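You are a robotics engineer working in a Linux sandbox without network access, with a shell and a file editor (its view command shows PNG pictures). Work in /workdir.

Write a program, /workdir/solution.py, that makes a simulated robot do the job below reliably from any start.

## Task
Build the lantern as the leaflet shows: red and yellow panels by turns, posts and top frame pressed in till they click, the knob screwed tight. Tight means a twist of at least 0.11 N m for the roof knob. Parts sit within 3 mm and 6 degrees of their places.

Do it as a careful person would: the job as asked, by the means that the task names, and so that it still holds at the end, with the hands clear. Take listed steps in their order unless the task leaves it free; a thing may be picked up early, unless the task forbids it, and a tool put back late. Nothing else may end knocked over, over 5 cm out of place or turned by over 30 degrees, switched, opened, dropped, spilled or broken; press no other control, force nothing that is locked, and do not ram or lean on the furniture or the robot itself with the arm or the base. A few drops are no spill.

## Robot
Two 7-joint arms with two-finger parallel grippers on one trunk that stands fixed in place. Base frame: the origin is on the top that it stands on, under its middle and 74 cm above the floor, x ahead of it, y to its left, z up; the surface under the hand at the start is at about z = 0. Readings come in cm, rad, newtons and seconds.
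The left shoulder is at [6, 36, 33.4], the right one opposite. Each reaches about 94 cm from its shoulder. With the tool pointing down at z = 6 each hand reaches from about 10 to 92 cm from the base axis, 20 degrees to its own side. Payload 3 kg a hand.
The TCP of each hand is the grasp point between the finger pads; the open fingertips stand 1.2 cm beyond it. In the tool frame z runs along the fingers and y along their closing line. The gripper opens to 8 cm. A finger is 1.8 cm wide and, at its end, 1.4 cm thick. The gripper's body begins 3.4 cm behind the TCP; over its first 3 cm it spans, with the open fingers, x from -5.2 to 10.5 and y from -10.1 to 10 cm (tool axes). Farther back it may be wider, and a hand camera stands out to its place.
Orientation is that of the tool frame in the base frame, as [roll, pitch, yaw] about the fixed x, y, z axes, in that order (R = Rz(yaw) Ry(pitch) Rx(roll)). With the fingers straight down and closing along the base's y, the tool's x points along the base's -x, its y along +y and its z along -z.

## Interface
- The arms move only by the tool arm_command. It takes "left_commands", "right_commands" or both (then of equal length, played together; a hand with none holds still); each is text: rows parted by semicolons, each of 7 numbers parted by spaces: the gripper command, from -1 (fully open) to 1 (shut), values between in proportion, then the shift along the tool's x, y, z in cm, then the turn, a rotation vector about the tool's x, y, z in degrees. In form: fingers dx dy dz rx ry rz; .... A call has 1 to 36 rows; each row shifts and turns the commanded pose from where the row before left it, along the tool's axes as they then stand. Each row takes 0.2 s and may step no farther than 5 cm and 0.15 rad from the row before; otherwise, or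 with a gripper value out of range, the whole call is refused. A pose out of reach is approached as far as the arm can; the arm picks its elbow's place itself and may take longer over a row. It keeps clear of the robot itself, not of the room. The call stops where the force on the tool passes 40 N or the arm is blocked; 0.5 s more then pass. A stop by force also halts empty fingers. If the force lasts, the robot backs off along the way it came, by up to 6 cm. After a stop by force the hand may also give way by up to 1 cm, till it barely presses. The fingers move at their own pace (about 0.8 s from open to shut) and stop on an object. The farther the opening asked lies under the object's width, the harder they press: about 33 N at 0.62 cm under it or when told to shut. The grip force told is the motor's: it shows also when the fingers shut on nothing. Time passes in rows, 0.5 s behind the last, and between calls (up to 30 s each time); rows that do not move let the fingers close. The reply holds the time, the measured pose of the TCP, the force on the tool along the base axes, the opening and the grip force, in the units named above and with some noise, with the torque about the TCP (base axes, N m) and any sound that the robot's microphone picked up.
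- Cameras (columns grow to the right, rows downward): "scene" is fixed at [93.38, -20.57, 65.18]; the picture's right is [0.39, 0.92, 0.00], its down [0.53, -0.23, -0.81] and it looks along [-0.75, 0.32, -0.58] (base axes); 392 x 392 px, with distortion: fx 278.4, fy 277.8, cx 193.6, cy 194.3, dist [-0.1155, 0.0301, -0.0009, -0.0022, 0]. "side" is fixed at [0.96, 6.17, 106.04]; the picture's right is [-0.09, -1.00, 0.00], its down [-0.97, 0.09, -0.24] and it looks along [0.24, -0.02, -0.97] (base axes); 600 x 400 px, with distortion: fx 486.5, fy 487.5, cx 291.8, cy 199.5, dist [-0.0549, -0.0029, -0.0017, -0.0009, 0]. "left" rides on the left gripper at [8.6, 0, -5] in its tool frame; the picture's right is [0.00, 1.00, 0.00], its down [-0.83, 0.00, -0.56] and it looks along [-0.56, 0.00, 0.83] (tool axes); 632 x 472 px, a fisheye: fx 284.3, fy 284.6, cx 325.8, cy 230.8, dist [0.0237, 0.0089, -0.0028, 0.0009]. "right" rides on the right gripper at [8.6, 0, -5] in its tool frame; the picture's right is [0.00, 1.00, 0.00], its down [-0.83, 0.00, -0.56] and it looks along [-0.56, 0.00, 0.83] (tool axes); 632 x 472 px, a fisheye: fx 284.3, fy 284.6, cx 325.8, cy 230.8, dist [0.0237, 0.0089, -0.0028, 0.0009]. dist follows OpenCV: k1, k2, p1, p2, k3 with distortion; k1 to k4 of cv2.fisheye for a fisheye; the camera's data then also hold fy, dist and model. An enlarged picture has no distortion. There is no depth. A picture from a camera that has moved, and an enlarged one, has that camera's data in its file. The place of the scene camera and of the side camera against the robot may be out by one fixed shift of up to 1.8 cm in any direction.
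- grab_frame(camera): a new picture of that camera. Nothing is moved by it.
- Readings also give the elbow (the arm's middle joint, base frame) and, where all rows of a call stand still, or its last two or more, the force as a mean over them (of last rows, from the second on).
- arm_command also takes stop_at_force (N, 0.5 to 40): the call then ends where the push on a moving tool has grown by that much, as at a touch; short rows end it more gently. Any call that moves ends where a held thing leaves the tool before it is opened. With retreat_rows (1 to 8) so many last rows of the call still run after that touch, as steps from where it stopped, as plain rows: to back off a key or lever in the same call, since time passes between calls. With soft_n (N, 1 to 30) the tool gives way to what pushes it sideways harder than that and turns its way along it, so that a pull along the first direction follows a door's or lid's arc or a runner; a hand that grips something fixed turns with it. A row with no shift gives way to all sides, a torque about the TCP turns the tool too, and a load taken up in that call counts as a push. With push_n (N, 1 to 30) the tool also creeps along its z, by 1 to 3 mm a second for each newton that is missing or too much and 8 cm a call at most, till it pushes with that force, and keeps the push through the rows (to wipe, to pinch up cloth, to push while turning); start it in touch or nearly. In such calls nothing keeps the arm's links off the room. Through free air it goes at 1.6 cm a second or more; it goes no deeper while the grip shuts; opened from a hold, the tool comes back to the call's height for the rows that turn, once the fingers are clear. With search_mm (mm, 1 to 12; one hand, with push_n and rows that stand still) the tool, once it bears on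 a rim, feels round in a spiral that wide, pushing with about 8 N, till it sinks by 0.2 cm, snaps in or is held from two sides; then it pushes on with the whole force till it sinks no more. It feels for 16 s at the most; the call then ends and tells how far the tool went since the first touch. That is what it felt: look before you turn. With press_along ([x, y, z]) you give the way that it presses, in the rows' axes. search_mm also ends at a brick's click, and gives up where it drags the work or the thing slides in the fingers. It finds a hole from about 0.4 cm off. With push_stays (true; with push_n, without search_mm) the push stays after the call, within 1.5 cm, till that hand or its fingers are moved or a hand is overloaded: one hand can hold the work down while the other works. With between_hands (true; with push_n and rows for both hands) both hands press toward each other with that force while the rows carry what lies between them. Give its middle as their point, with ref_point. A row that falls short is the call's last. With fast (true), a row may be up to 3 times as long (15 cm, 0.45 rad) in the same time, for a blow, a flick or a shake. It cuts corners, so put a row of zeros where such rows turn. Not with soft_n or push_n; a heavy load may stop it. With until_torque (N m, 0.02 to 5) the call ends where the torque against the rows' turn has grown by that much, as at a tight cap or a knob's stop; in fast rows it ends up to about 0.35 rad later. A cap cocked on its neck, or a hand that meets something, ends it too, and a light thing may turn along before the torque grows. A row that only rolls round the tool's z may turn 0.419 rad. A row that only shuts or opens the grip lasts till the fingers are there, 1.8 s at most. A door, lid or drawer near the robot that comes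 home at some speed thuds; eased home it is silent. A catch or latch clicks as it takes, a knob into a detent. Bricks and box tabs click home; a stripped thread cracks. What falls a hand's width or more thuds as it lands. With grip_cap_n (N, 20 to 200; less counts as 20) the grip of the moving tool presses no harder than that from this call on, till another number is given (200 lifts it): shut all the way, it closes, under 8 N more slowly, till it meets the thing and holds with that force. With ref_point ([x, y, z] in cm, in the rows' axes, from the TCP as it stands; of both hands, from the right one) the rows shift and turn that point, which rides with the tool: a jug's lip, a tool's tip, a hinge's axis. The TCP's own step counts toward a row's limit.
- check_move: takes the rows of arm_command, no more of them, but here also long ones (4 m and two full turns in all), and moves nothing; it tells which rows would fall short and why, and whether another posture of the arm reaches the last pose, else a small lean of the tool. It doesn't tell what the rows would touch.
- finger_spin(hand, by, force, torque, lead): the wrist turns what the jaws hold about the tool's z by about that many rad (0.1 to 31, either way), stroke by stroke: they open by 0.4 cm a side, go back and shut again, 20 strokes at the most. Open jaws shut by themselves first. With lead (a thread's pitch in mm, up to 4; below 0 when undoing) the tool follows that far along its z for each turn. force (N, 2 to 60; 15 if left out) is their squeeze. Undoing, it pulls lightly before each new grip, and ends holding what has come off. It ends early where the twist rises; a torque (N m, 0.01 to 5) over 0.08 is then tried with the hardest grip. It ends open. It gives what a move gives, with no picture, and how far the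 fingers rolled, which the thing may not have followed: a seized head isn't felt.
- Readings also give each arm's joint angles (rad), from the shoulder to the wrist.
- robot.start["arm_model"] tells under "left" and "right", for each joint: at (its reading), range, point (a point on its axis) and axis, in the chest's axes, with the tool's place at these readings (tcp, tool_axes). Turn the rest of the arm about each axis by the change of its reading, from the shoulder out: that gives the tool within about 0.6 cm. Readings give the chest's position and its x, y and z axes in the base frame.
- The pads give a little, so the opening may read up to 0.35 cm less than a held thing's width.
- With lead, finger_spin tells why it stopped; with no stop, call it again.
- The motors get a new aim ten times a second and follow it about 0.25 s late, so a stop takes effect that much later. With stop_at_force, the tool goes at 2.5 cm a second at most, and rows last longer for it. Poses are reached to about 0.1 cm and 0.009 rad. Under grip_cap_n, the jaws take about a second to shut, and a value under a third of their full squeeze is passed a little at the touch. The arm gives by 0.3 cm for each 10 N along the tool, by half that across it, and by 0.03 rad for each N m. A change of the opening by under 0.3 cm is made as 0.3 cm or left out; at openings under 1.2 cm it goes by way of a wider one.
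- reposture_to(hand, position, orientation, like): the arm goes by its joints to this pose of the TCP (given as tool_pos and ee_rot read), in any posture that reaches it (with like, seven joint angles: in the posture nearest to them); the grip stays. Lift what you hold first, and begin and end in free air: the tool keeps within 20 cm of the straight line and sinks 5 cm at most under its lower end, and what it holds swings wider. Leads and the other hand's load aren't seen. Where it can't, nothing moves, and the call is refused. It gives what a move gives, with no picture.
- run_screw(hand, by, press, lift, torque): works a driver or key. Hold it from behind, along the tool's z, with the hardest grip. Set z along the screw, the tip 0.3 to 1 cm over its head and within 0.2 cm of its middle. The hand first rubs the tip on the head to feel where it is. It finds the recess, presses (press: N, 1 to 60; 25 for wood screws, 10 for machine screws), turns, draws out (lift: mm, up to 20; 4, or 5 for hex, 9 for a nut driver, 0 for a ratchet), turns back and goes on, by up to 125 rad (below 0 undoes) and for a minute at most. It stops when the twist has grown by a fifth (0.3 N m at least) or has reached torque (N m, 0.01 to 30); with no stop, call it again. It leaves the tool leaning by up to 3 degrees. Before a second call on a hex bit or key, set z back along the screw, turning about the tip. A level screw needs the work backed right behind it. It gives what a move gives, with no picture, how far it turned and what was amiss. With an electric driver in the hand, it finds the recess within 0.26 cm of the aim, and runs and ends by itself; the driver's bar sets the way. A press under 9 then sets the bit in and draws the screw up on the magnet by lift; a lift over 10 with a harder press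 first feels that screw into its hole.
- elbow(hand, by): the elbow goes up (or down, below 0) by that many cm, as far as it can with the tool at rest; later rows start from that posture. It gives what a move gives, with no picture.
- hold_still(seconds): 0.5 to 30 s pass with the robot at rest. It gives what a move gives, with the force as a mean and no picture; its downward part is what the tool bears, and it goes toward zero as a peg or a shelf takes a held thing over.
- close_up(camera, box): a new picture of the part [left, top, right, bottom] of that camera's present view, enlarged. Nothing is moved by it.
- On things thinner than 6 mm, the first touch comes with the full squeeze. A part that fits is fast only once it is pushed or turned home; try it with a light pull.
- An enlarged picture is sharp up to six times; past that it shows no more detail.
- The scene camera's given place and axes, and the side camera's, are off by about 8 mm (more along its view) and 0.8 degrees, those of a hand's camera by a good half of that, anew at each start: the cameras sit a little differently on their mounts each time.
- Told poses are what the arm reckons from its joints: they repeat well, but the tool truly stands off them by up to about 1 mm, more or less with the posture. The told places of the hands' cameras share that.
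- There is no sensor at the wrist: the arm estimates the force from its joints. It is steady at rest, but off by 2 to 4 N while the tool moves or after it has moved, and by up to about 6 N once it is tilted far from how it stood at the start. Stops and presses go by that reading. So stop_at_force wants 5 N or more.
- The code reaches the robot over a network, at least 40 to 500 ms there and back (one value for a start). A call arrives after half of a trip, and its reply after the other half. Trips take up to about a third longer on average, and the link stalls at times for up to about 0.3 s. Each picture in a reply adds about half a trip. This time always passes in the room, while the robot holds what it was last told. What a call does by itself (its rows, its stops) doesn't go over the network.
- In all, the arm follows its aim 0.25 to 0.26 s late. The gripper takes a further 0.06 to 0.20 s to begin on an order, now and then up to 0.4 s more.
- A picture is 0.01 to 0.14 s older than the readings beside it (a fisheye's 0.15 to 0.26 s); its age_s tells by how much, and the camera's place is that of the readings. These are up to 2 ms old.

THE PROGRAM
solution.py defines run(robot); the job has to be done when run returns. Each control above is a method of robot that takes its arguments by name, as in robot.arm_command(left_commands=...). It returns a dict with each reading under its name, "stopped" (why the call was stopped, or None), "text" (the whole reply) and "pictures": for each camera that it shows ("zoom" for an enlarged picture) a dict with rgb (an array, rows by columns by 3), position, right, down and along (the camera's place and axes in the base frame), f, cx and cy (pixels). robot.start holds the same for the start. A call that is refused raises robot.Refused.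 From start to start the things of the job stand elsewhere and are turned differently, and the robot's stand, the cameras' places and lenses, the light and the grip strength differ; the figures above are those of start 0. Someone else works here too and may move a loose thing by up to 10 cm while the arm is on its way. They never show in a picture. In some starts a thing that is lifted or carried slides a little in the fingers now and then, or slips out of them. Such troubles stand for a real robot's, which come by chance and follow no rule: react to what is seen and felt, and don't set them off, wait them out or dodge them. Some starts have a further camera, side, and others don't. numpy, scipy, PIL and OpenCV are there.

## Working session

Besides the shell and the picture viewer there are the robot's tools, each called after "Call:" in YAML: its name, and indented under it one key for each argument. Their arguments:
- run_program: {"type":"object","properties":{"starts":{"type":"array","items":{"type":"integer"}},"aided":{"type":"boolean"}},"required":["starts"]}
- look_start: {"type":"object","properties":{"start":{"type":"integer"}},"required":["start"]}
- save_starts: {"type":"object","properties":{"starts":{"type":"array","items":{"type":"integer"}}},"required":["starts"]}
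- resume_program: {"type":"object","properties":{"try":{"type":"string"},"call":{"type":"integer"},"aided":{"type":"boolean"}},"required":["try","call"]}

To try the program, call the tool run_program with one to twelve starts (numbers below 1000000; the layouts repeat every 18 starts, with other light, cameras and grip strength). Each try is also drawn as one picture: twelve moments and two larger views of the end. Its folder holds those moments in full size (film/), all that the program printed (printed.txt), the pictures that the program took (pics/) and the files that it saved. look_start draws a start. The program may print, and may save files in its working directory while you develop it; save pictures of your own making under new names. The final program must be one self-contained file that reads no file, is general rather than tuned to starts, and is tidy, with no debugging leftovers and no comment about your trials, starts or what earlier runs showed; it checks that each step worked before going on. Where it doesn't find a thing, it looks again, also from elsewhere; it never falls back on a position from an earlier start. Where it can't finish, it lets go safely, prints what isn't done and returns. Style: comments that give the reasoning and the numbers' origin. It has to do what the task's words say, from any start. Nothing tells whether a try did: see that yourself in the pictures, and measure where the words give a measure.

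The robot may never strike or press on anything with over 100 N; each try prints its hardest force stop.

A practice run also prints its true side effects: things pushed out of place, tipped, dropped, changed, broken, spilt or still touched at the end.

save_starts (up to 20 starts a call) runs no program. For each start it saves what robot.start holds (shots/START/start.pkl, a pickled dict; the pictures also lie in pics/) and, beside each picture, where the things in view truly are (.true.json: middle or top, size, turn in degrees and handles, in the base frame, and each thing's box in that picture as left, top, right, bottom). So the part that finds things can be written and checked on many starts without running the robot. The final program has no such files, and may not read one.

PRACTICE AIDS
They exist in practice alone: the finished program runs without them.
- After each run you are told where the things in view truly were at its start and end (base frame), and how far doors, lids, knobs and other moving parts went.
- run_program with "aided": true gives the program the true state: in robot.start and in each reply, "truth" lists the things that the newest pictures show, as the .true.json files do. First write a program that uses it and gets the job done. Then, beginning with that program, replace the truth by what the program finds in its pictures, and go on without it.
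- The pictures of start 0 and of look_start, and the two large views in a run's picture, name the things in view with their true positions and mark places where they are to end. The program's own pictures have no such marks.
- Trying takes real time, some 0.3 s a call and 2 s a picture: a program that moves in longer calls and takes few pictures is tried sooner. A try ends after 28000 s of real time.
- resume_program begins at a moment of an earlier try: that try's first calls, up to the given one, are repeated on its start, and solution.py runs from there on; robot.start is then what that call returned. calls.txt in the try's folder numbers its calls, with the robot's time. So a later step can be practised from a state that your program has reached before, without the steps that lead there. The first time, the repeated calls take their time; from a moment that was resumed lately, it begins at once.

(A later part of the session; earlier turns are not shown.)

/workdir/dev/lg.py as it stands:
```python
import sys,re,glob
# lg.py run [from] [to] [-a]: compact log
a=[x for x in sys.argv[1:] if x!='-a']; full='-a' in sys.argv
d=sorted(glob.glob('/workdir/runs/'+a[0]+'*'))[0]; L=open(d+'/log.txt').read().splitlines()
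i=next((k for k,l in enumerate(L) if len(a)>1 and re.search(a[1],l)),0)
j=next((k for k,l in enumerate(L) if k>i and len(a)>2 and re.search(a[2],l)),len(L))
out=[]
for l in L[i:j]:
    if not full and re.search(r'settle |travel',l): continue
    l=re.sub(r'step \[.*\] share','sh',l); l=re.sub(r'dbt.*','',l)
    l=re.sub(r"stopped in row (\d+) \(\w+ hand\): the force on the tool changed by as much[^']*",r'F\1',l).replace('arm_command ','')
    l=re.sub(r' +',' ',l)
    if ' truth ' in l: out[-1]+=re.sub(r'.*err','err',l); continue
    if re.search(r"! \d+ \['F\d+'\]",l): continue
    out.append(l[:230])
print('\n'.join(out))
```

View /workdir/runs/037_start107/film.png

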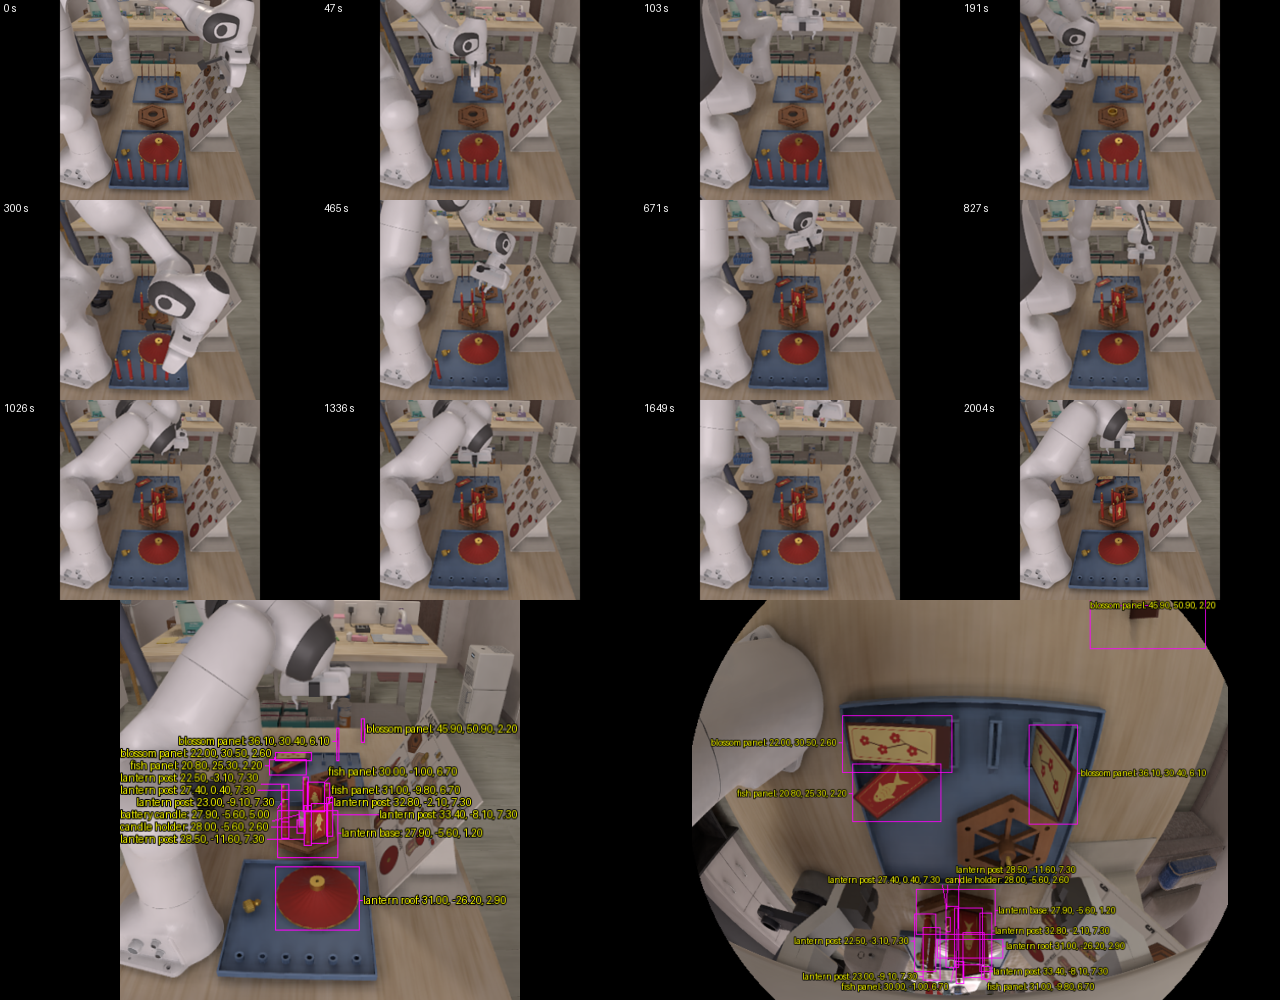

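```bash
cd /workdir; python3 dev/lg.py 037_start105 "===== candle" -a | cut -c1-200 | grep -v "truth\|settle\|travel\|regrip" | awk '!/fit#.*framed/' | head -150
```

```text
 91 ===== candle holder (29.85 17.24 0.60 T0.0 y9.6) 116.3 call 68
 91 twisted [-0.003 0.171 0.965 2.417 -0.239 0.639 1.147]
 97 UNTWIST left (42.02 -4.70 40.00 t0.2 h-48 y-56) [ 0.766 -0.052 0.079 1.953 0.003 1.243 -0.133]
 101 seek candle holder (30.06 17.14 0.60 T0.0 y-10.0) 0.909
 111 seek candle holder (29.79 17.51 0.60 T0.0 y9.5) 0.849
 113 identify candle holder (29.99 17.29 0.59 T0.3 y3.0) 0.852 0.747 #10
 123 WAY 3.7 right (30.00 17.29 3.19 t0.3 h4 y3) -> (36.49 -4.64 3.80 t0.0 h142 y-38) True 4.5
 129 fit#11 candle holder (30.00 17.22 0.57 T0.2 y3.0) sh 0.90 n95 
 135 gripped candle holder 4.43 [ 0.059 -0. 0.024]
 158 fit#16 lantern (36.50 -4.74 0.01 T0.0 y21.6) sh 0.91 n149 
 167 touch -0.019 [0. 0.] [-0.012 0.048] [-0.4 -2. 1.6]
 172 fit#17 candle holder (36.43 -4.69 1.25 T0.3 y-38.4) sh 0.73 n55 
 172 ===== candle (14.38 -0.56 0.00 T0.0 y-28.7) 212.3 call 124
 172 twisted [-0.946 -0.586 1.869 2.529 0.991 0.686 0.778]
 175 UNTWIST right (41.99 -4.80 40.01 t0.1 h-44 y46) [ 0.696 -0.257 0.016 2.176 0.005 1.223 -0.091]
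 184 seek candle (14.41 -0.33 0.00 T0.0 y4.3) 0.909
 194 seek candle (14.40 -0.94 0.00 T0.0 y-5.5) 0.952
 196 identify candle (14.49 -0.65 -0.05 T0.2 y-0.0) 0.861 0.964 #18
 200 WAY 1.5 right (14.50 -0.66 4.00 t4.9 h58 y-120) -> (36.51 -4.74 5.56 t5.0 h-98 y82) True 3.6
 207 fit#19 candle (14.51 -0.64 -0.05 T0.2 y0.0) sh 0.76 n58 
 213 gripped candle 3.46 [-0.022 -0. -0.026]
 239 fit#24 lantern (36.45 -4.75 0.03 T0.0 y21.6) sh 0.98 n181 
 243 touch -0.122 [0. 0.] [-0.001 -0.02 ] [ 0.2 -3.2 2.1]
 248 fit#25 candle (36.42 -4.83 1.45 T0.4 y-158.4) sh 0.93 n38 
 248 ===== post (48.29 -41.26 0.60 T0.0 y90.0) 307.4 call 180
 251 WAY 0.1 right (48.29 -41.26 10.00 t0.0 h135 y-45) -> (31.75 -1.02 10.64 t0.0 h-26 y-128) True 1.2
 257 fit#26 post (48.45 -41.43 0.61 T0.3 y90.0) sh 0.96 n105 
 267 gripped post 1.15 [ 0.003 -0. 0.015]
 281 fit#28 lantern (36.54 -4.79 -0.00 T0.1 y21.6) sh 0.89 n178 
 289 ! 205 ['heard: snap', 'F1']
 289 touch 0.051 [0. 0.] [0.044 0.037] [ 0.2 -1.6 -2.4]
 292 ===== post (44.09 -41.26 0.60 T0.0 y90.0) 357.0 call 208
 293 twisted [ 2.009 -0.134 -1.1 2.606 -0.206 0.602 -2.96 ]
 298 UNTWIST right (41.95 -0.98 39.97 t0.1 h75 y53) [ 0.766 -0.178 0.005 2.096 0. 1.225 -0.157]
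 298 WAY 0.4 right (44.09 -41.26 10.00 t0.0 h-0 y180) -> (41.25 -8.52 10.59 t0.1 h-24 y-143) True 1.2
 304 fit#29 post (44.28 -41.54 0.61 T0.2 y90.0) sh 0.79 n85 
 310 gripped post 1.15 [0.041 0. 0.045]
 320 fit#31 lantern (36.50 -4.70 0.04 T0.1 y21.5) sh 0.92 n275 
 325 ! 230 ['heard: snap', 'F1']
 325 touch 0.008 [0. 0.] [ 0.036 -0.001] [ 2.4 -2.2 -1.6]
 328 ===== post (39.89 -41.26 0.60 T0.0 y90.0) 399.2 call 233
 331 twisted [ 1.529 -0.047 -0.867 2.566 -0.07 0.607 -3.063]
 336 UNTWIST right (42.02 -8.36 40.01 t0.2 h-170 y38) [ 0.654 -0.328 0. 2.244 -0.002 1.222 -0.007]
 336 WAY 0.9 right (39.89 -41.26 10.00 t10.0 h-15 y-15) -> (35.62 -10.65 10.63 t9.9 h51 y51) True 1.2
 341 fit#32 post (39.99 -41.45 0.62 T0.4 y90.0) sh 0.85 n92 
 347 gripped post 1.15 [-0.003 0. -0.018]
 356 fit#34 lantern (36.50 -4.71 0.05 T0.1 y21.5) sh 0.87 n279 
 364 touch 1.01 [0. 0.] [0.074 0.058] [ 1.4 -1.3 -0.3]
 366 ! 259 ['heard: snap', 'F1']
 368 pressed -0.04 [0.064 0.028] [ 2.3 -2.5 0.6] 3
 371 ===== post (35.69 -41.26 0.60 T0.0 y90.0) 446.6 call 263
 374 WAY 1.6 right (35.69 -41.26 10.00 t20.0 h-15 y-15) -> (30.93 -6.92 10.66 t19.9 h111 y112) True 1.2
 378 fit#35 post (35.56 -41.41 0.61 T1.6 y90.0) sh 0.80 n76 
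 382 gripped post 1.15 [ 0.021 0. -0.107]
 393 fit#37 lantern (36.56 -4.76 0.00 T0.1 y22.0) sh 0.80 n315 
 396 touch 0.092 [0. 0.] [-0.008 0.049] [ 1.2 -1.5 1.9]
 398 ! 281 ['heard: snap', 'F1']
 400 pressed 0.002 [0.012 0.059] [ 0.7 -1.7 1.8] 4
 402 ===== post (31.49 -41.26 0.60 T0.0 y90.0) 482.9 call 285
 406 WAY 2.4 right (31.49 -41.26 10.00 t30.0 h-15 y-15) -> (37.41 1.17 10.61 t29.9 h97 y97) True 1.2
 412 fit#38 post (31.43 -41.44 0.61 T0.9 y90.0) sh 0.71 n66 
 416 gripped post 1.15 [-0.032 0. 0.031]
 428 fit#40 lantern (36.53 -4.80 0.06 T0.1 y21.9) sh 0.86 n535 
 432 touch 0.995 [0. 0.] [ 0.076 -0.01 ] [ 0.9 -2. 1.5]
 433 ! 303 ['heard: snap', 'F1']
 434 pressed 0.815 [0.046 0.04 ] [ 1.8 -1.7 -4.3] 5
 437 ===== post (27.29 -41.26 0.60 T0.0 y90.0) 521.1 call 307
 450 way? 3.3 left (27.29 -41.26 10.00 t15.0 h60 y-120) -> (42.11 -2.56 10.65 t15.0 h127 y-53) False left hand would fall short: row 9, 10, 11, 12 (row 9: the arm would meet the other arm; short by 1.
 450 WAY 3.3 right (27.29 -41.26 10.00 t35.0 h-15 y-15) -> (42.11 -2.56 10.65 t35.0 h7 y7) True 1.2
 456 fit#41 post (27.18 -41.37 0.61 T1.1 y90.0) sh 0.67 n63 
 460 gripped post 1.15 [0.04 0. 0.024]
 484 fit#46 lantern (36.48 -4.41 0.06 T0.2 y21.1) sh 0.80 n507 
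 490 ! 340 ['heard: snap', 'F1']
 490 touch -0.03 [0. 0.] [ 0.023 -0.022] [ 2.6 -1.7 -0.8]
 493 ===== red panel (46.32 30.73 0.60 T0.0 y89.6) 579.2 call 343
 498 WAY 2.0 left (46.32 30.73 9.50 t0.0 h90 y-90) -> (31.37 -3.57 10.17 t0.2 h54 y-99) True 0.3
 504 fit#47 red panel (46.32 30.69 0.60 T1.3 y89.6) sh 1.00 n50 
 512 gripped red panel 0.25 [-0.001 -0. 0.074]
 520 fit#49 lantern (36.58 -4.28 0.02 T0.1 y21.1) sh 0.85 n694 
 531 touch -0.029 [0. 0.] [-0.005 0.014] [ 1. -1.6 1.3]
 538 fit#50 red panel (31.40 -3.50 1.20 T0.2 y80.9) sh 1.00 n60 
 538 ===== red panel (33.72 30.81 0.60 T0.0 y89.6) 635.7 call 374
 544 WAY 3.2 right (33.72 30.81 9.50 t0.0 h-90 y90) -> (38.44 -9.11 10.13 t0.1 h94 y21) True 0.3
 545 REPOSTURE right hand would fall short: row 8, 9 (row 8: the arm would meet the other arm; short by 2.9 cm and 0.0 rad; another posture of the arm reaches the last pose)
 548 UNTWIST right (42.03 -66.13 40.03 t0.1 h-11 y-49) [-0.682 -0.278 -0.012 2.196 -0.005 1.225 0.164]
 549 SETBACK the right arm didn't get through
 549 ===== red panel (33.72 30.81 0.60 T0.0 y89.6) 648.8 call 384
 555 fit#51 red panel (33.65 30.54 0.59 T1.4 y89.8) sh 1.00 n50 
 556 twisted [ 0.59 0.815 0.869 1.326 -0.623 1.279 1.482]
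 559 UNTWIST right (42.02 18.03 39.99 t0.3 h-47 y63) [ 1.058 0.288 -0.089 1.513 0.031 1.34 -0.127]
 560 WAY 4.1 right (33.43 30.53 10.19 t1.4 h-179 y-90) -> (38.44 -9.10 10.83 t0.1 h94 y21) True 0.3
 568 fit#52 red panel (33.67 30.49 0.59 T1.2 y89.8) sh 1.00 n50 
 573 gripped red panel 0.25 [0.032 0. 0.042]
 590 fit#54 lantern (36.52 -4.36 0.05 T0.1 y20.8) sh 0.82 n335 
 602 touch -0.054 [0. 0.] [-0.009 0.032] [ 2.2 -2.9 1.3]
 608 fit#55 red panel (38.31 -9.23 1.22 T0.2 y-159.1) sh 1.00 n60 
 608 ===== red panel (29.52 30.84 0.60 T0.0 y89.6) 722.9 call 422
 609 way? 1.7 right (29.52 30.84 9.50 t0.0 h-90 y90) -> (39.82 -0.32 10.13 t0.1 h32 y141) False right hand would fall short: row 5, 6, 7 (row 5: the arm would meet the other arm; short by 2.2 cm and 0
 610 way? 1.8 right (29.52 30.84 9.50 t0.0 h90 y-90) -> (39.82 -0.32 10.13 t0.1 h32 y141) False right hand would fall short: row 10, 11 (row 10: the arm would meet the other arm; short by 2.3 cm and 0
 611 way? 3.7 right (29.52 30.84 10.20 t0.0 h-90 y90) -> (39.82 -0.32 10.83 t0.1 h32 y141) False right hand would fall short: row 5, 6, 7 (row 5: the arm would meet the other arm; short by 2.2 cm and 
 612 way? 3.8 right (29.52 30.84 10.20 t0.0 h90 y-90) -> (39.82 -0.32 10.83 t0.1 h32 y141) False right hand would fall short: row 10, 11 (row 10: the arm would meet the other arm; short by 2.3 cm and 
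 613 way? 5.2 right (29.52 30.84 9.50 t10.0 h-90 y90) -> (39.82 -0.32 10.13 t10.0 h140 y-39) False right hand would fall short: row 5 (row 5: the arm would meet the other arm; short by 0.7 cm and 0.0 
 614 way? 5.3 right (29.52 30.84 9.50 t10.0 h-90 y-90) -> (39.82 -0.32 10.13 t10.0 h140 y141) False right hand would fall short: row 10 (row 10: the arm would meet the other arm; short by 1.1 cm and 0
 615 way? 6.0 right (29.52 30.84 10.20 t10.0 h-90 y90) -> (39.82 -0.32 10.83 t10.0 h140 y-39) False right hand would fall short: row 5 (row 5: the arm would meet the other arm; short by 0.7 cm and 0.0
 616 way? 6.1 right (29.52 30.84 10.20 t10.0 h-90 y-90) -> (39.82 -0.32 10.83 t10.0 h140 y141) False right hand would fall short: row 10 (row 10: the arm would meet the other arm; short by 1.1 cm and 
 617 way? 6.7 right (29.52 30.84 9.50 t10.0 h90 y90) -> (39.82 -0.32 10.13 t10.0 h140 y141) False right hand would fall short: row 5, 6, 7 (row 5: the arm would meet the other arm; short by 4.0 cm and
 618 way? 6.8 right (29.52 30.84 9.50 t10.0 h90 y-90) -> (39.82 -0.32 10.13 t10.0 h140 y-39) False right hand would fall short: row 10, 11 (row 10: the arm would meet the other arm; short by 3.6 cm an
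 619 way? 7.5 right (29.52 30.84 10.20 t10.0 h90 y90) -> (39.82 -0.32 10.83 t10.0 h140 y141) False right hand would fall short: row 5, 6, 7 (row 5: the arm would meet the other arm; short by 4.0 cm an
 620 way? 7.5 right (29.52 30.84 10.20 t10.0 h90 y-90) -> (39.82 -0.32 10.83 t10.0 h140 y-39) False right hand would fall short: row 10, 11 (row 10: the arm would meet the other arm; short by 3.6 cm a
 621 way? 8.6 right (29.52 30.84 10.90 t0.0 h-90 y90) -> (39.82 -0.32 11.53 t0.1 h32 y141) False right hand would fall short: row 5, 6, 7 (row 5: the arm would meet the other arm; short by 2.2 cm and 
 625 way? 8.6 left (29.52 30.84 10.90 t20.0 h-90 y90) -> (39.82 -0.32 11.53 t20.0 h141 y-39) False left hand would fall short: row 14 (row 14: the arm would meet the robot's body; short by 5.8 cm and 
 626 WAY 8.6 left (29.52 30.84 10.90 t20.0 h-90 y-90) -> (39.82 -0.32 11.53 t20.0 h141 y141) True 0.3
 632 fit#56 red panel (29.47 30.60 0.60 T1.4 y89.6) sh 1.00 n50 
 639 gripped red panel 0.25 [-0.027 0. 0.058]
 652 fit#58 lantern (36.52 -4.23 0.06 T0.1 y21.1) sh 0.80 n303 
 665 touch -0.128 [0. 0.] [-0.005 0.004] [ 2.3 -0.1 -0.8]
 673 fit#59 red panel (39.76 -0.15 1.27 T0.3 y-39.2) sh 1.00 n60 
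 673 ===== yellow panel (50.52 30.70 0.60 T0.0 y89.6) 789.8 call 469
 673 twisted [-1.244 -0.028 1.983 2.648 0.096 0.124 -3.185]
 677 UNTWIST left (42.04 3.60 40.03 t0.3 h-131 y-41) [ 0.709 -0.232 0.024 2.15 0. 1.223 0.007]
 678 WAY 0.2 left (50.52 30.70 9.50 t0.0 h90 y-90) -> (34.67 0.62 10.17 t0.1 h3 y-159) True 0.3
 681 fit#60 yellow panel (50.48 30.64 0.60 T1.6 y90.0) sh 1.00 n50 
 685 gripped yellow panel 0.25 [-0.035 0. -0.035]
 695 fit#62 lantern (36.54 -4.25 0.06 T0.2 y21.0) sh 0.71 n282 
 711 touch -0.044 [0. 0.] [ 0.031 -0.015] [ 0.7 -1.1 -0.3]
 719 fit#63 yellow panel (34.68 0.63 1.25 T0.3 y20.7) sh 1.00 n60 
 719 ===== yellow panel (42.12 30.76 0.60 T0.0 y89.6) 845.6 call 502
 721 WAY 2.5 left (42.12 30.76 9.50 t0.0 h-90 y90) -> (33.30 -8.28 10.17 t0.2 h17 y-39) True 0.3
 730 fit#64 yellow panel (42.10 30.57 0.60 T1.7 y90.0) sh 1.00 n50 
 738 gripped yellow panel 0.25 [-0. 0. -0.032]
 747 fit#66 lantern (36.53 -4.28 0.08 T0.0 y21.0) sh 0.78 n291 
 767 touch -0.043 [0. 0.] [-0.027 -0.046] [ 0.5 -3.2 0.6]
 775 fit#67 yellow panel (33.22 -8.28 1.21 T0.3 y-39.1) sh 1.00 n40 
 775 ===== yellow panel (37.92 30.78 0.60 T0.0 y89.6) 908.2 call 538
 781 WAY 2.1 right (37.92 30.78 9.50 t0.0 h-90 y90) -> (41.67 -5.09 10.17 t0.0 h10 y81) True 0.3
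 788 fit#68 yellow panel (37.89 30.49 0.60 T1.5 y90.1) sh 1.00 n50 
 793 gripped yellow panel 0.25 [0.005 0. 0.056]
 802 fit#70 lantern (36.54 -4.41 0.09 T0.1 y21.1) sh 0.67 n254 
 821 touch -0.102 [0. 0.] [0.076 0.031] [ 1.2 -2.2 1.7]
 829 fit#71 yellow panel (41.65 -5.24 1.26 T0.5 y81.1) sh 0.98 n41 
 829 ===== top frame (43.76 15.56 0.60 T0.0 y45.4) 970.4 call 574
 829 twisted [-0.188 -0.059 0.998 2.587 0.086 0.586 -0.679]
 832 UNTWIST right (42.01 -4.31 40.06 t0.1 h-146 y46) [ 0.702 -0.25 0.019 2.168 0.005 1.222 -0.082]
 837 seek top frame (43.82 15.24 0.60 T0.0 y48.0) 0.909
 845 seek top frame (43.58 15.25 0.60 T0.0 y45.4) 0.951
 847 identify top frame (43.76 15.57 0.62 T0.1 y44.9) 0.966 0.94 #72
 853 WAY 0.7 left (43.76 15.57 4.32 t0.1 h4 y-0) -> (36.52 -4.39 16.19 t0.1 h135 y36) True 2.2
 857 fit#73 top frame (43.77 15.68 0.61 T0.1 y44.9) sh 0.86 n133 
 861 gripped top frame 2.1 [-0.017 -0. 0.036]
 869 fit#75 lantern (36.42 -4.23 0.02 T0.1 y21.2) sh 0.57 n173 
```

```bash
cd /workdir; for s in 101 104 108; do echo "#### $s"; grep -n "SETBACK\|  ! \|REPOSTURE\|=====\|way?\|LEANS\|in the way" runs/037_start$s/log.txt | cut -c1-170 | awk '/way\?/{w++; next} {if(w)print "   (" w " refusals)"; w=0; print}' | grep -v "snap" | head -60; done
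```

```text
#### 101
40: 100 ===== candle holder (20.24 13.38 0.00 T0.0 y-7.3) 121.5 call 68
67: 182    ! 117 arm_command ['stopped in row 1 (right hand): the force on the tool changed by as much as was asked; the commanded pose now l']
70: 187 ===== candle (18.83 40.37 0.00 T0.0 y-5.2) 223.9 call 122
   (2 refusals)
81: 225 in the way red panel (29.58 40.33 0.60 T0.0 y90.0)
102: 291    ! 185 arm_command ['stopped in row 1 (left hand): the force on the tool changed by as much as was asked; the commanded pose now li']
104: 294 ===== candle (18.70 40.23 -0.08 T0.1 y0.0) 339.2 call 189
136: 368    ! 237 arm_command ['stopped in row 1 (left hand): the force on the tool changed by as much as was asked; the commanded pose now li']
139: 373 ===== post (48.56 -31.34 0.60 T0.0 y89.9) 429.5 call 242
153: 412    ! 266 arm_command ['stopped in row 1 (right hand): the force on the tool changed by as much as was asked; the commanded pose now l']
157: 417 ===== post (44.36 -31.34 0.60 T0.0 y89.9) 486.4 call 271
175: 461 ===== post (40.16 -31.33 0.60 T0.0 y89.9) 534.5 call 297
189: 503    ! 319 arm_command ['stopped in row 1 (right hand): the force on the tool changed by as much as was asked; the commanded pose now l']
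193: 508 ===== post (35.96 -31.32 0.60 T0.0 y89.9) 586.0 call 324
208: 559    ! 349 arm_command ['stopped in row 1 (right hand): the force on the tool changed by as much as was asked; the commanded pose now l']
212: 567 ===== post (31.76 -31.32 0.60 T0.0 y89.9) 641.6 call 354
224: 605    ! 374 arm_command ['stopped in row 1 (left hand): the force on the tool changed by as much as was asked; the commanded pose now li']
228: 613 ===== post (27.56 -31.31 0.60 T0.0 y89.9) 689.3 call 379
242: 645 ===== red panel (37.25 49.24 2.20 t90.0 h-120 y-120) 726.1 call 399
273: 723    ! 444 arm_command ['stopped in row 1 (left hand): the force on the tool changed by as much as was asked; the commanded pose now li']
276: 730 ===== red panel (46.38 40.34 0.60 T0.0 y90.0) 825.3 call 451
294: 782    ! 476 arm_command ['stopped in row 1 (left hand): the force on the tool changed by as much as was asked; the commanded pose now li']
297: 791 ===== red panel (33.78 40.33 0.60 T0.0 y90.0) 888.6 call 483
314: 832    ! 505 arm_command ['stopped in row 1 (left hand): the force on the tool changed by as much as was asked; the commanded pose now li']
317: 842 ===== yellow panel (50.58 40.34 0.60 T0.0 y90.0) 941.7 call 512
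339: 895    ! 546 arm_command ['stopped in row 1 (left hand): the force on the tool changed by as much as was asked; the commanded pose now li']
348: 921    ! 561 arm_command ['stopped in row 1 (left hand): the force on the tool changed by as much as was asked; the commanded pose now li']
360: 951    ! 579 arm_command ['stopped in row 1 (left hand): the force on the tool changed by as much as was asked; the commanded pose now li']
374: 989    ! 599 arm_command ['stopped in row 1 (left hand): the force on the tool changed by as much as was asked; the commanded pose now li']
377: 997 ===== yellow panel (42.18 40.34 0.60 T0.0 y90.0) 1088.3 call 606
392:1039    ! 627 arm_command ['stopped in row 1 (left hand): the force on the tool changed by as much as was asked; the commanded pose now li']
395:1048   LEANS
398:1061 ===== yellow panel (37.98 40.33 0.60 T0.0 y90.0) 1159.0 call 644
417:1101    ! 668 arm_command ['stopped in row 1 (left hand): the force on the tool changed by as much as was asked; the commanded pose now li']
419:1104    ! 669 arm_command ['stopped in row 1 (left hand): the force on the tool changed by as much as was asked; the commanded pose now li']
422:1115   LEANS
428:1129 ===== top frame (44.92 25.84 0.60 T0.0 y29.3) 1236.5 call 690
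455:1196    ! 736 arm_command ['stopped in row 1 (left hand): the force on the tool changed by as much as was asked; the commanded pose now li']
459:1203 ===== roof (41.18 -16.48 0.60 T0.0 y-8.5) 1323.8 call 741
482:1273    ! 784 arm_command ['stopped in row 1 (right hand): the force on the tool changed by as much as was asked; the commanded pose now l']
499:1314    ! 810 arm_command ['stopped in row 1 (right hand): the force on the tool changed by as much as was asked; the commanded pose now l']
502:1319 ===== knob (16.01 -10.07 1.28 t90.0 h-113 y67) 1447.8 call 815
521:1422    ! 854 arm_command ['stopped in row 1 (left hand): the force on the tool changed by as much as was asked; the commanded pose now li']
523:1426 ===== knob (40.00 30.00 0.89 T20.0 y-165.0) 1562.0 call 857
548:1498    ! 900 arm_command ['stopped in row 1 (left hand): the force on the tool changed by as much as was asked; the commanded pose now li']
558:1529    ! 917 arm_command ['stopped in row 1 (left hand): the force on the tool changed by as much as was asked; the commanded pose now li']
561:1535    ! 920 arm_command ['stopped in row 1 (left hand): the force on the tool changed by as much as was asked; the commanded pose now li']
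578:1661    ! 944 arm_command ['stopped in row 6 (left hand): the torque grew by the amount asked; the commanded pose is now the measured one']
607:1910    ! 985 arm_command ['stopped in row 25 (left hand): the torque grew by the amount asked; the commanded pose is now the measured one']
612:1948    ! 991 arm_command ['stopped in row 28 (left hand): the torque grew by the amount asked; the commanded pose is now the measured one']
617:1958    ! 997 arm_command ['stopped in row 3 (left hand): the torque grew by the amount asked; the commanded pose is now the measured one']
621:1965    ! 1002 arm_command ['stopped in row 3 (left hand): the torque grew by the amount asked; the commanded pose is now the measured one']
#### 104
42:  92 ===== candle holder (57.22 15.32 0.00 T0.0 y-19.7) 107.0 call 71
67: 157    ! 112 arm_command ['stopped in row 1 (left hand): the force on the tool changed by as much as was asked; the commanded pose now li']
70: 162 ===== candle (12.25 8.17 0.00 T0.0 y17.1) 177.6 call 117
89: 219    ! 153 arm_command ['stopped in row 1 (right hand): the force on the tool changed by as much as was asked; the commanded pose now l']
92: 224 ===== post (43.79 -46.10 0.60 T0.0 y90.2) 247.5 call 158
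106: 250 ===== post (39.59 -46.11 0.60 T0.0 y90.2) 276.2 call 178
120: 279    ! 198 arm_command ['stopped in row 1 (right hand): the force on the tool changed by as much as was asked; the commanded pose now l']
124: 286 ===== post (35.39 -46.13 0.60 T0.0 y90.2) 309.7 call 203
142: 318 ===== post (31.19 -46.14 0.60 T0.0 y90.2) 343.0 call 228
157: 350 ===== post (26.99 -46.16 0.60 T0.0 y90.2) 371.4 call 249
175: 396    ! 277 arm_command ['stopped in row 1 (right hand): the force on the tool changed by as much as was asked; the commanded pose now l']
179: 402 ===== post (22.79 -46.17 0.60 T0.0 y90.2) 419.4 call 282
194: 443 ===== red panel (41.59 25.38 0.60 T0.0 y89.5) 460.4 call 304
210: 481    ! 328 arm_command ['stopped in row 1 (left hand): the force on the tool changed by as much as was asked; the commanded pose now li']
213: 487 ===== red panel (28.99 25.48 0.60 T0.0 y89.5) 512.9 call 335
232: 531    ! 363 arm_command ['stopped in row 1 (right hand): the force on the tool changed by as much as was asked; the commanded pose now l']
235: 540 ===== red panel (24.79 25.52 0.60 T0.0 y89.5) 569.1 call 370
253: 579    ! 394 arm_command ['stopped in row 1 (right hand): the force on the tool changed by as much as was asked; the commanded pose now l']
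256: 586 ===== yellow panel (45.79 25.34 0.60 T0.0 y89.5) 617.9 call 401
279: 626    ! 434 arm_command ['stopped in row 1 (left hand): the force on the tool changed by as much as was asked; the commanded pose now li']
281: 628    ! 435 arm_command ['stopped in row 1 (left hand): the force on the tool changed by as much as was asked; the commanded pose now li']
284: 637 ===== yellow panel (37.39 25.41 0.60 T0.0 y89.5) 681.6 call 443
302: 685    ! 471 arm_command ['stopped in row 1 (right hand): the force on the tool changed by as much as was asked; the commanded pose now l']
305: 690 ===== yellow panel (33.19 25.45 0.60 T0.0 y89.5) 736.8 call 478
322: 730    ! 502 arm_command ['stopped in row 1 (right hand): the force on the tool changed by as much as was asked; the commanded pose now l']
325: 737 ===== top frame (39.96 11.23 0.60 T0.0 y29.7) 784.8 call 509
353: 808    ! 559 arm_command ['stopped in row 1 (left hand): the force on the tool changed by as much as was asked; the commanded pose now li']
357: 817 ===== roof (30.17 -33.16 0.60 T0.0 y-3.4) 867.9 call 564
385: 885    ! 610 arm_command ['stopped in row 1 (left hand): the force on the tool changed by as much as was asked; the commanded pose now li']
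388: 890 ===== knob (5.23 -21.63 0.00 T0.0 y8.0) 942.4 call 615
410: 965    ! 659 arm_command ['stopped in row 1 (left hand): the force on the tool changed by as much as was asked; the commanded pose now li']
412: 968 ===== knob (40.00 40.24 1.28 t90.0 h90 y-90) 1030.3 call 662
435:1037    ! 699 arm_command ['stopped in row 1 (left hand): the force on the tool changed by as much as was asked; the commanded pose now li']
437:1039 ===== knob (31.00 15.00 0.89 T20.0 y135.0) 1105.0 call 702
449:1072 SETBACK the knob isn't where it was
450:1072 ===== knob (31.08 15.05 0.59 T0.0 y-4.4) 1147.1 call 727
476:1138    ! 775 arm_command ['stopped in row 1 (left hand): the force on the tool changed by as much as was asked; the commanded pose now li']
521:1323    ! 839 arm_command ['stopped in row 28 (left hand): the torque grew by the amount asked; the commanded pose is now the measured one']
527:1329    ! 846 arm_command ['stopped in row 3 (left hand): the torque grew by the amount asked; the commanded pose is now the measured one']
531:1334    ! 851 arm_command ['stopped in row 4 (left hand): the torque grew by the amount asked; the commanded pose is now the measured one']
#### 108
42:  94 ===== candle holder (0.55 23.81 0.00 T0.0 y-13.9) 115.9 call 71
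   (37 refusals)
87: 174 in the way candle (10.54 20.96 0.00 T0.0 y9.4)
118: 254    ! 210 arm_command ['stopped in row 1 (right hand): the force on the tool changed by as much as was asked; the commanded pose now l']
120: 257 ===== candle holder (0.12 23.84 -0.13 T0.5 y-129.1) 278.4 call 213
   (40 refusals)
172: 354 in the way None None
173: 354 ===== candle holder (0.01 24.08 0.06 T0.3 y-99.5) 324.8 call 315
   (24 refusals)
223: 474    ! 420 arm_command ['stopped in row 1 (left hand): the force on the tool changed by as much as was asked; the commanded pose now li']
225: 476 ===== candle holder (46.00 54.00 0.00 T0.0 y45.0) 455.2 call 423
254: 532    ! 466 arm_command ['stopped in row 1 (left hand): the force on the tool changed by as much as was asked; the commanded pose now li']
256: 533    ! 467 arm_command ['stopped in row 1 (left hand): the force on the tool changed by as much as was asked; the commanded pose now li']
270: 579    ! 492 arm_command ['stopped in row 1 (left hand): the force on the tool changed by as much as was asked; the commanded pose now li']
272: 582 ===== candle holder (16.00 6.00 0.00 T0.0 y-150.0) 564.4 call 495
304: 655    ! 546 arm_command ['stopped in row 1 (right hand): the force on the tool changed by as much as was asked; the commanded pose now l']
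307: 659 ===== candle (43.00 -51.00 0.00 T0.0 y45.0) 658.5 call 551
335: 717    ! 598 arm_command ['stopped in row 1 (right hand): the force on the tool changed by as much as was asked; the commanded pose now l']
338: 723 ===== post (38.09 -30.68 0.60 T0.0 y89.6) 739.5 call 603
357: 768    ! 632 arm_command ['stopped in row 1 (right hand): the force on the tool changed by as much as was asked; the commanded pose now l']
361: 775 ===== post (33.89 -30.65 0.60 T0.0 y89.6) 791.5 call 637
377: 814 ===== post (29.69 -30.62 0.60 T0.0 y89.6) 839.9 call 663
393: 844 ===== post (25.49 -30.59 0.60 T0.0 y89.6) 873.5 call 686
410: 880 ===== post (21.29 -30.56 0.60 T0.0 y89.6) 917.8 call 710
425: 917 ===== post (17.09 -30.54 0.60 T0.0 y89.6) 959.6 call 734
440: 954 ===== red panel (36.38 40.38 0.60 T0.0 y90.1) 1000.7 call 756
456: 988    ! 780 arm_command ['stopped in row 1 (left hand): the force on the tool changed by as much as was asked; the commanded pose now li']
471:1022    ! 802 arm_command ['stopped in row 1 (left hand): the force on the tool changed by as much as was asked; the commanded pose now li']
474:1028 ===== red panel (23.78 40.36 0.60 T0.0 y90.1) 1079.2 call 809
492:1066    ! 833 arm_command ['stopped in row 1 (left hand): the force on the tool changed by as much as was asked; the commanded pose now li']
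498:1074    ! 840 arm_command ['stopped in row 1 (left hand): the force on the tool changed by as much as was asked; the commanded pose now li']
501:1077    ! 843 arm_command ['stopped in row 1 (left hand): the force on the tool changed by as much as was asked; the commanded pose now li']
504:1081    ! 846 arm_command ['stopped in row 1 (left hand): the force on the tool changed by as much as was asked; the commanded pose now li']
506:1083 ===== red panel (36.39 40.35 0.60 T0.0 y89.6) 1140.0 call 849
512:1092 SETBACK the red panel isn't where it was
513:1092 ===== red panel (36.39 40.35 0.60 T0.0 y89.6) 1152.5 call 858
527:1120 SETBACK the red panel isn't where it was
528:1120 ===== red panel (34.39 40.30 0.30 T34.6 y89.8) 1184.4 call 877
580:1207    ! 940 arm_command ['stopped in row 1 (left hand): the force on the tool changed by as much as was asked; the commanded pose now li']
585:1214    ! 945 arm_command ['stopped in row 1 (left hand): the force on the tool changed by as much as was asked; the commanded pose now li']
588:1218    ! 948 arm_command ['stopped in row 1 (left hand): the force on the tool changed by as much as was asked; the commanded pose now li']
590:1220 ===== red panel (23.74 40.38 0.60 T0.0 y89.9) 1305.0 call 951
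609:1258    ! 977 arm_command ['stopped in row 1 (left hand): the force on the tool changed by as much as was asked; the commanded pose now li']
611:1260 ===== red panel (36.39 40.35 0.60 T0.0 y89.6) 1351.9 call 980
629:1301    ! 1005 arm_command ['stopped in row 1 (left hand): the force on the tool changed by as much as was asked; the commanded pose now li']
632:1307 ===== red panel (19.58 40.35 0.60 T0.0 y90.1) 1410.0 call 1012
644:1332    ! 1029 arm_command ['stopped in row 1 (left hand): the force on the tool changed by as much as was asked; the commanded pose now li']
650:1339    ! 1036 arm_command ['stopped in row 1 (left hand): the force on the tool changed by as much as was asked; the commanded pose now li']
656:1346    ! 1042 arm_command ['stopped in row 1 (left hand): the force on the tool changed by as much as was asked; the commanded pose now li']
658:1349 ===== red panel (36.32 40.41 0.60 T0.0 y89.7) 1463.5 call 1045
676:1397    ! 1069 arm_command ['stopped in row 1 (left hand): the force on the tool changed by as much as was asked; the commanded pose now li']
679:1404   LEANS
685:1420 ===== yellow panel (40.58 40.38 0.60 T0.0 y90.1) 1534.5 call 1090
703:1459    ! 1115 arm_command ['stopped in row 1 (left hand): the force on the tool changed by as much as was asked; the commanded pose now li']
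705:1461    ! 1116 arm_command ['stopped in row 1 (left hand): the force on the tool changed by as much as was asked; the commanded pose now li']
708:1470 ===== yellow panel (32.18 40.37 0.60 T0.0 y90.1) 1591.3 call 1124
726:1512    ! 1149 arm_command ['stopped in row 1 (left hand): the force on the tool changed by as much as was asked; the commanded pose now li']
729:1522 ===== yellow panel (27.98 40.37 0.60 T0.0 y90.1) 1643.1 call 1156
   (14 refusals)
760:1583    ! 1196 arm_command ['stopped in row 1 (left hand): the force on the tool changed by as much as was asked; the commanded pose now li']
```

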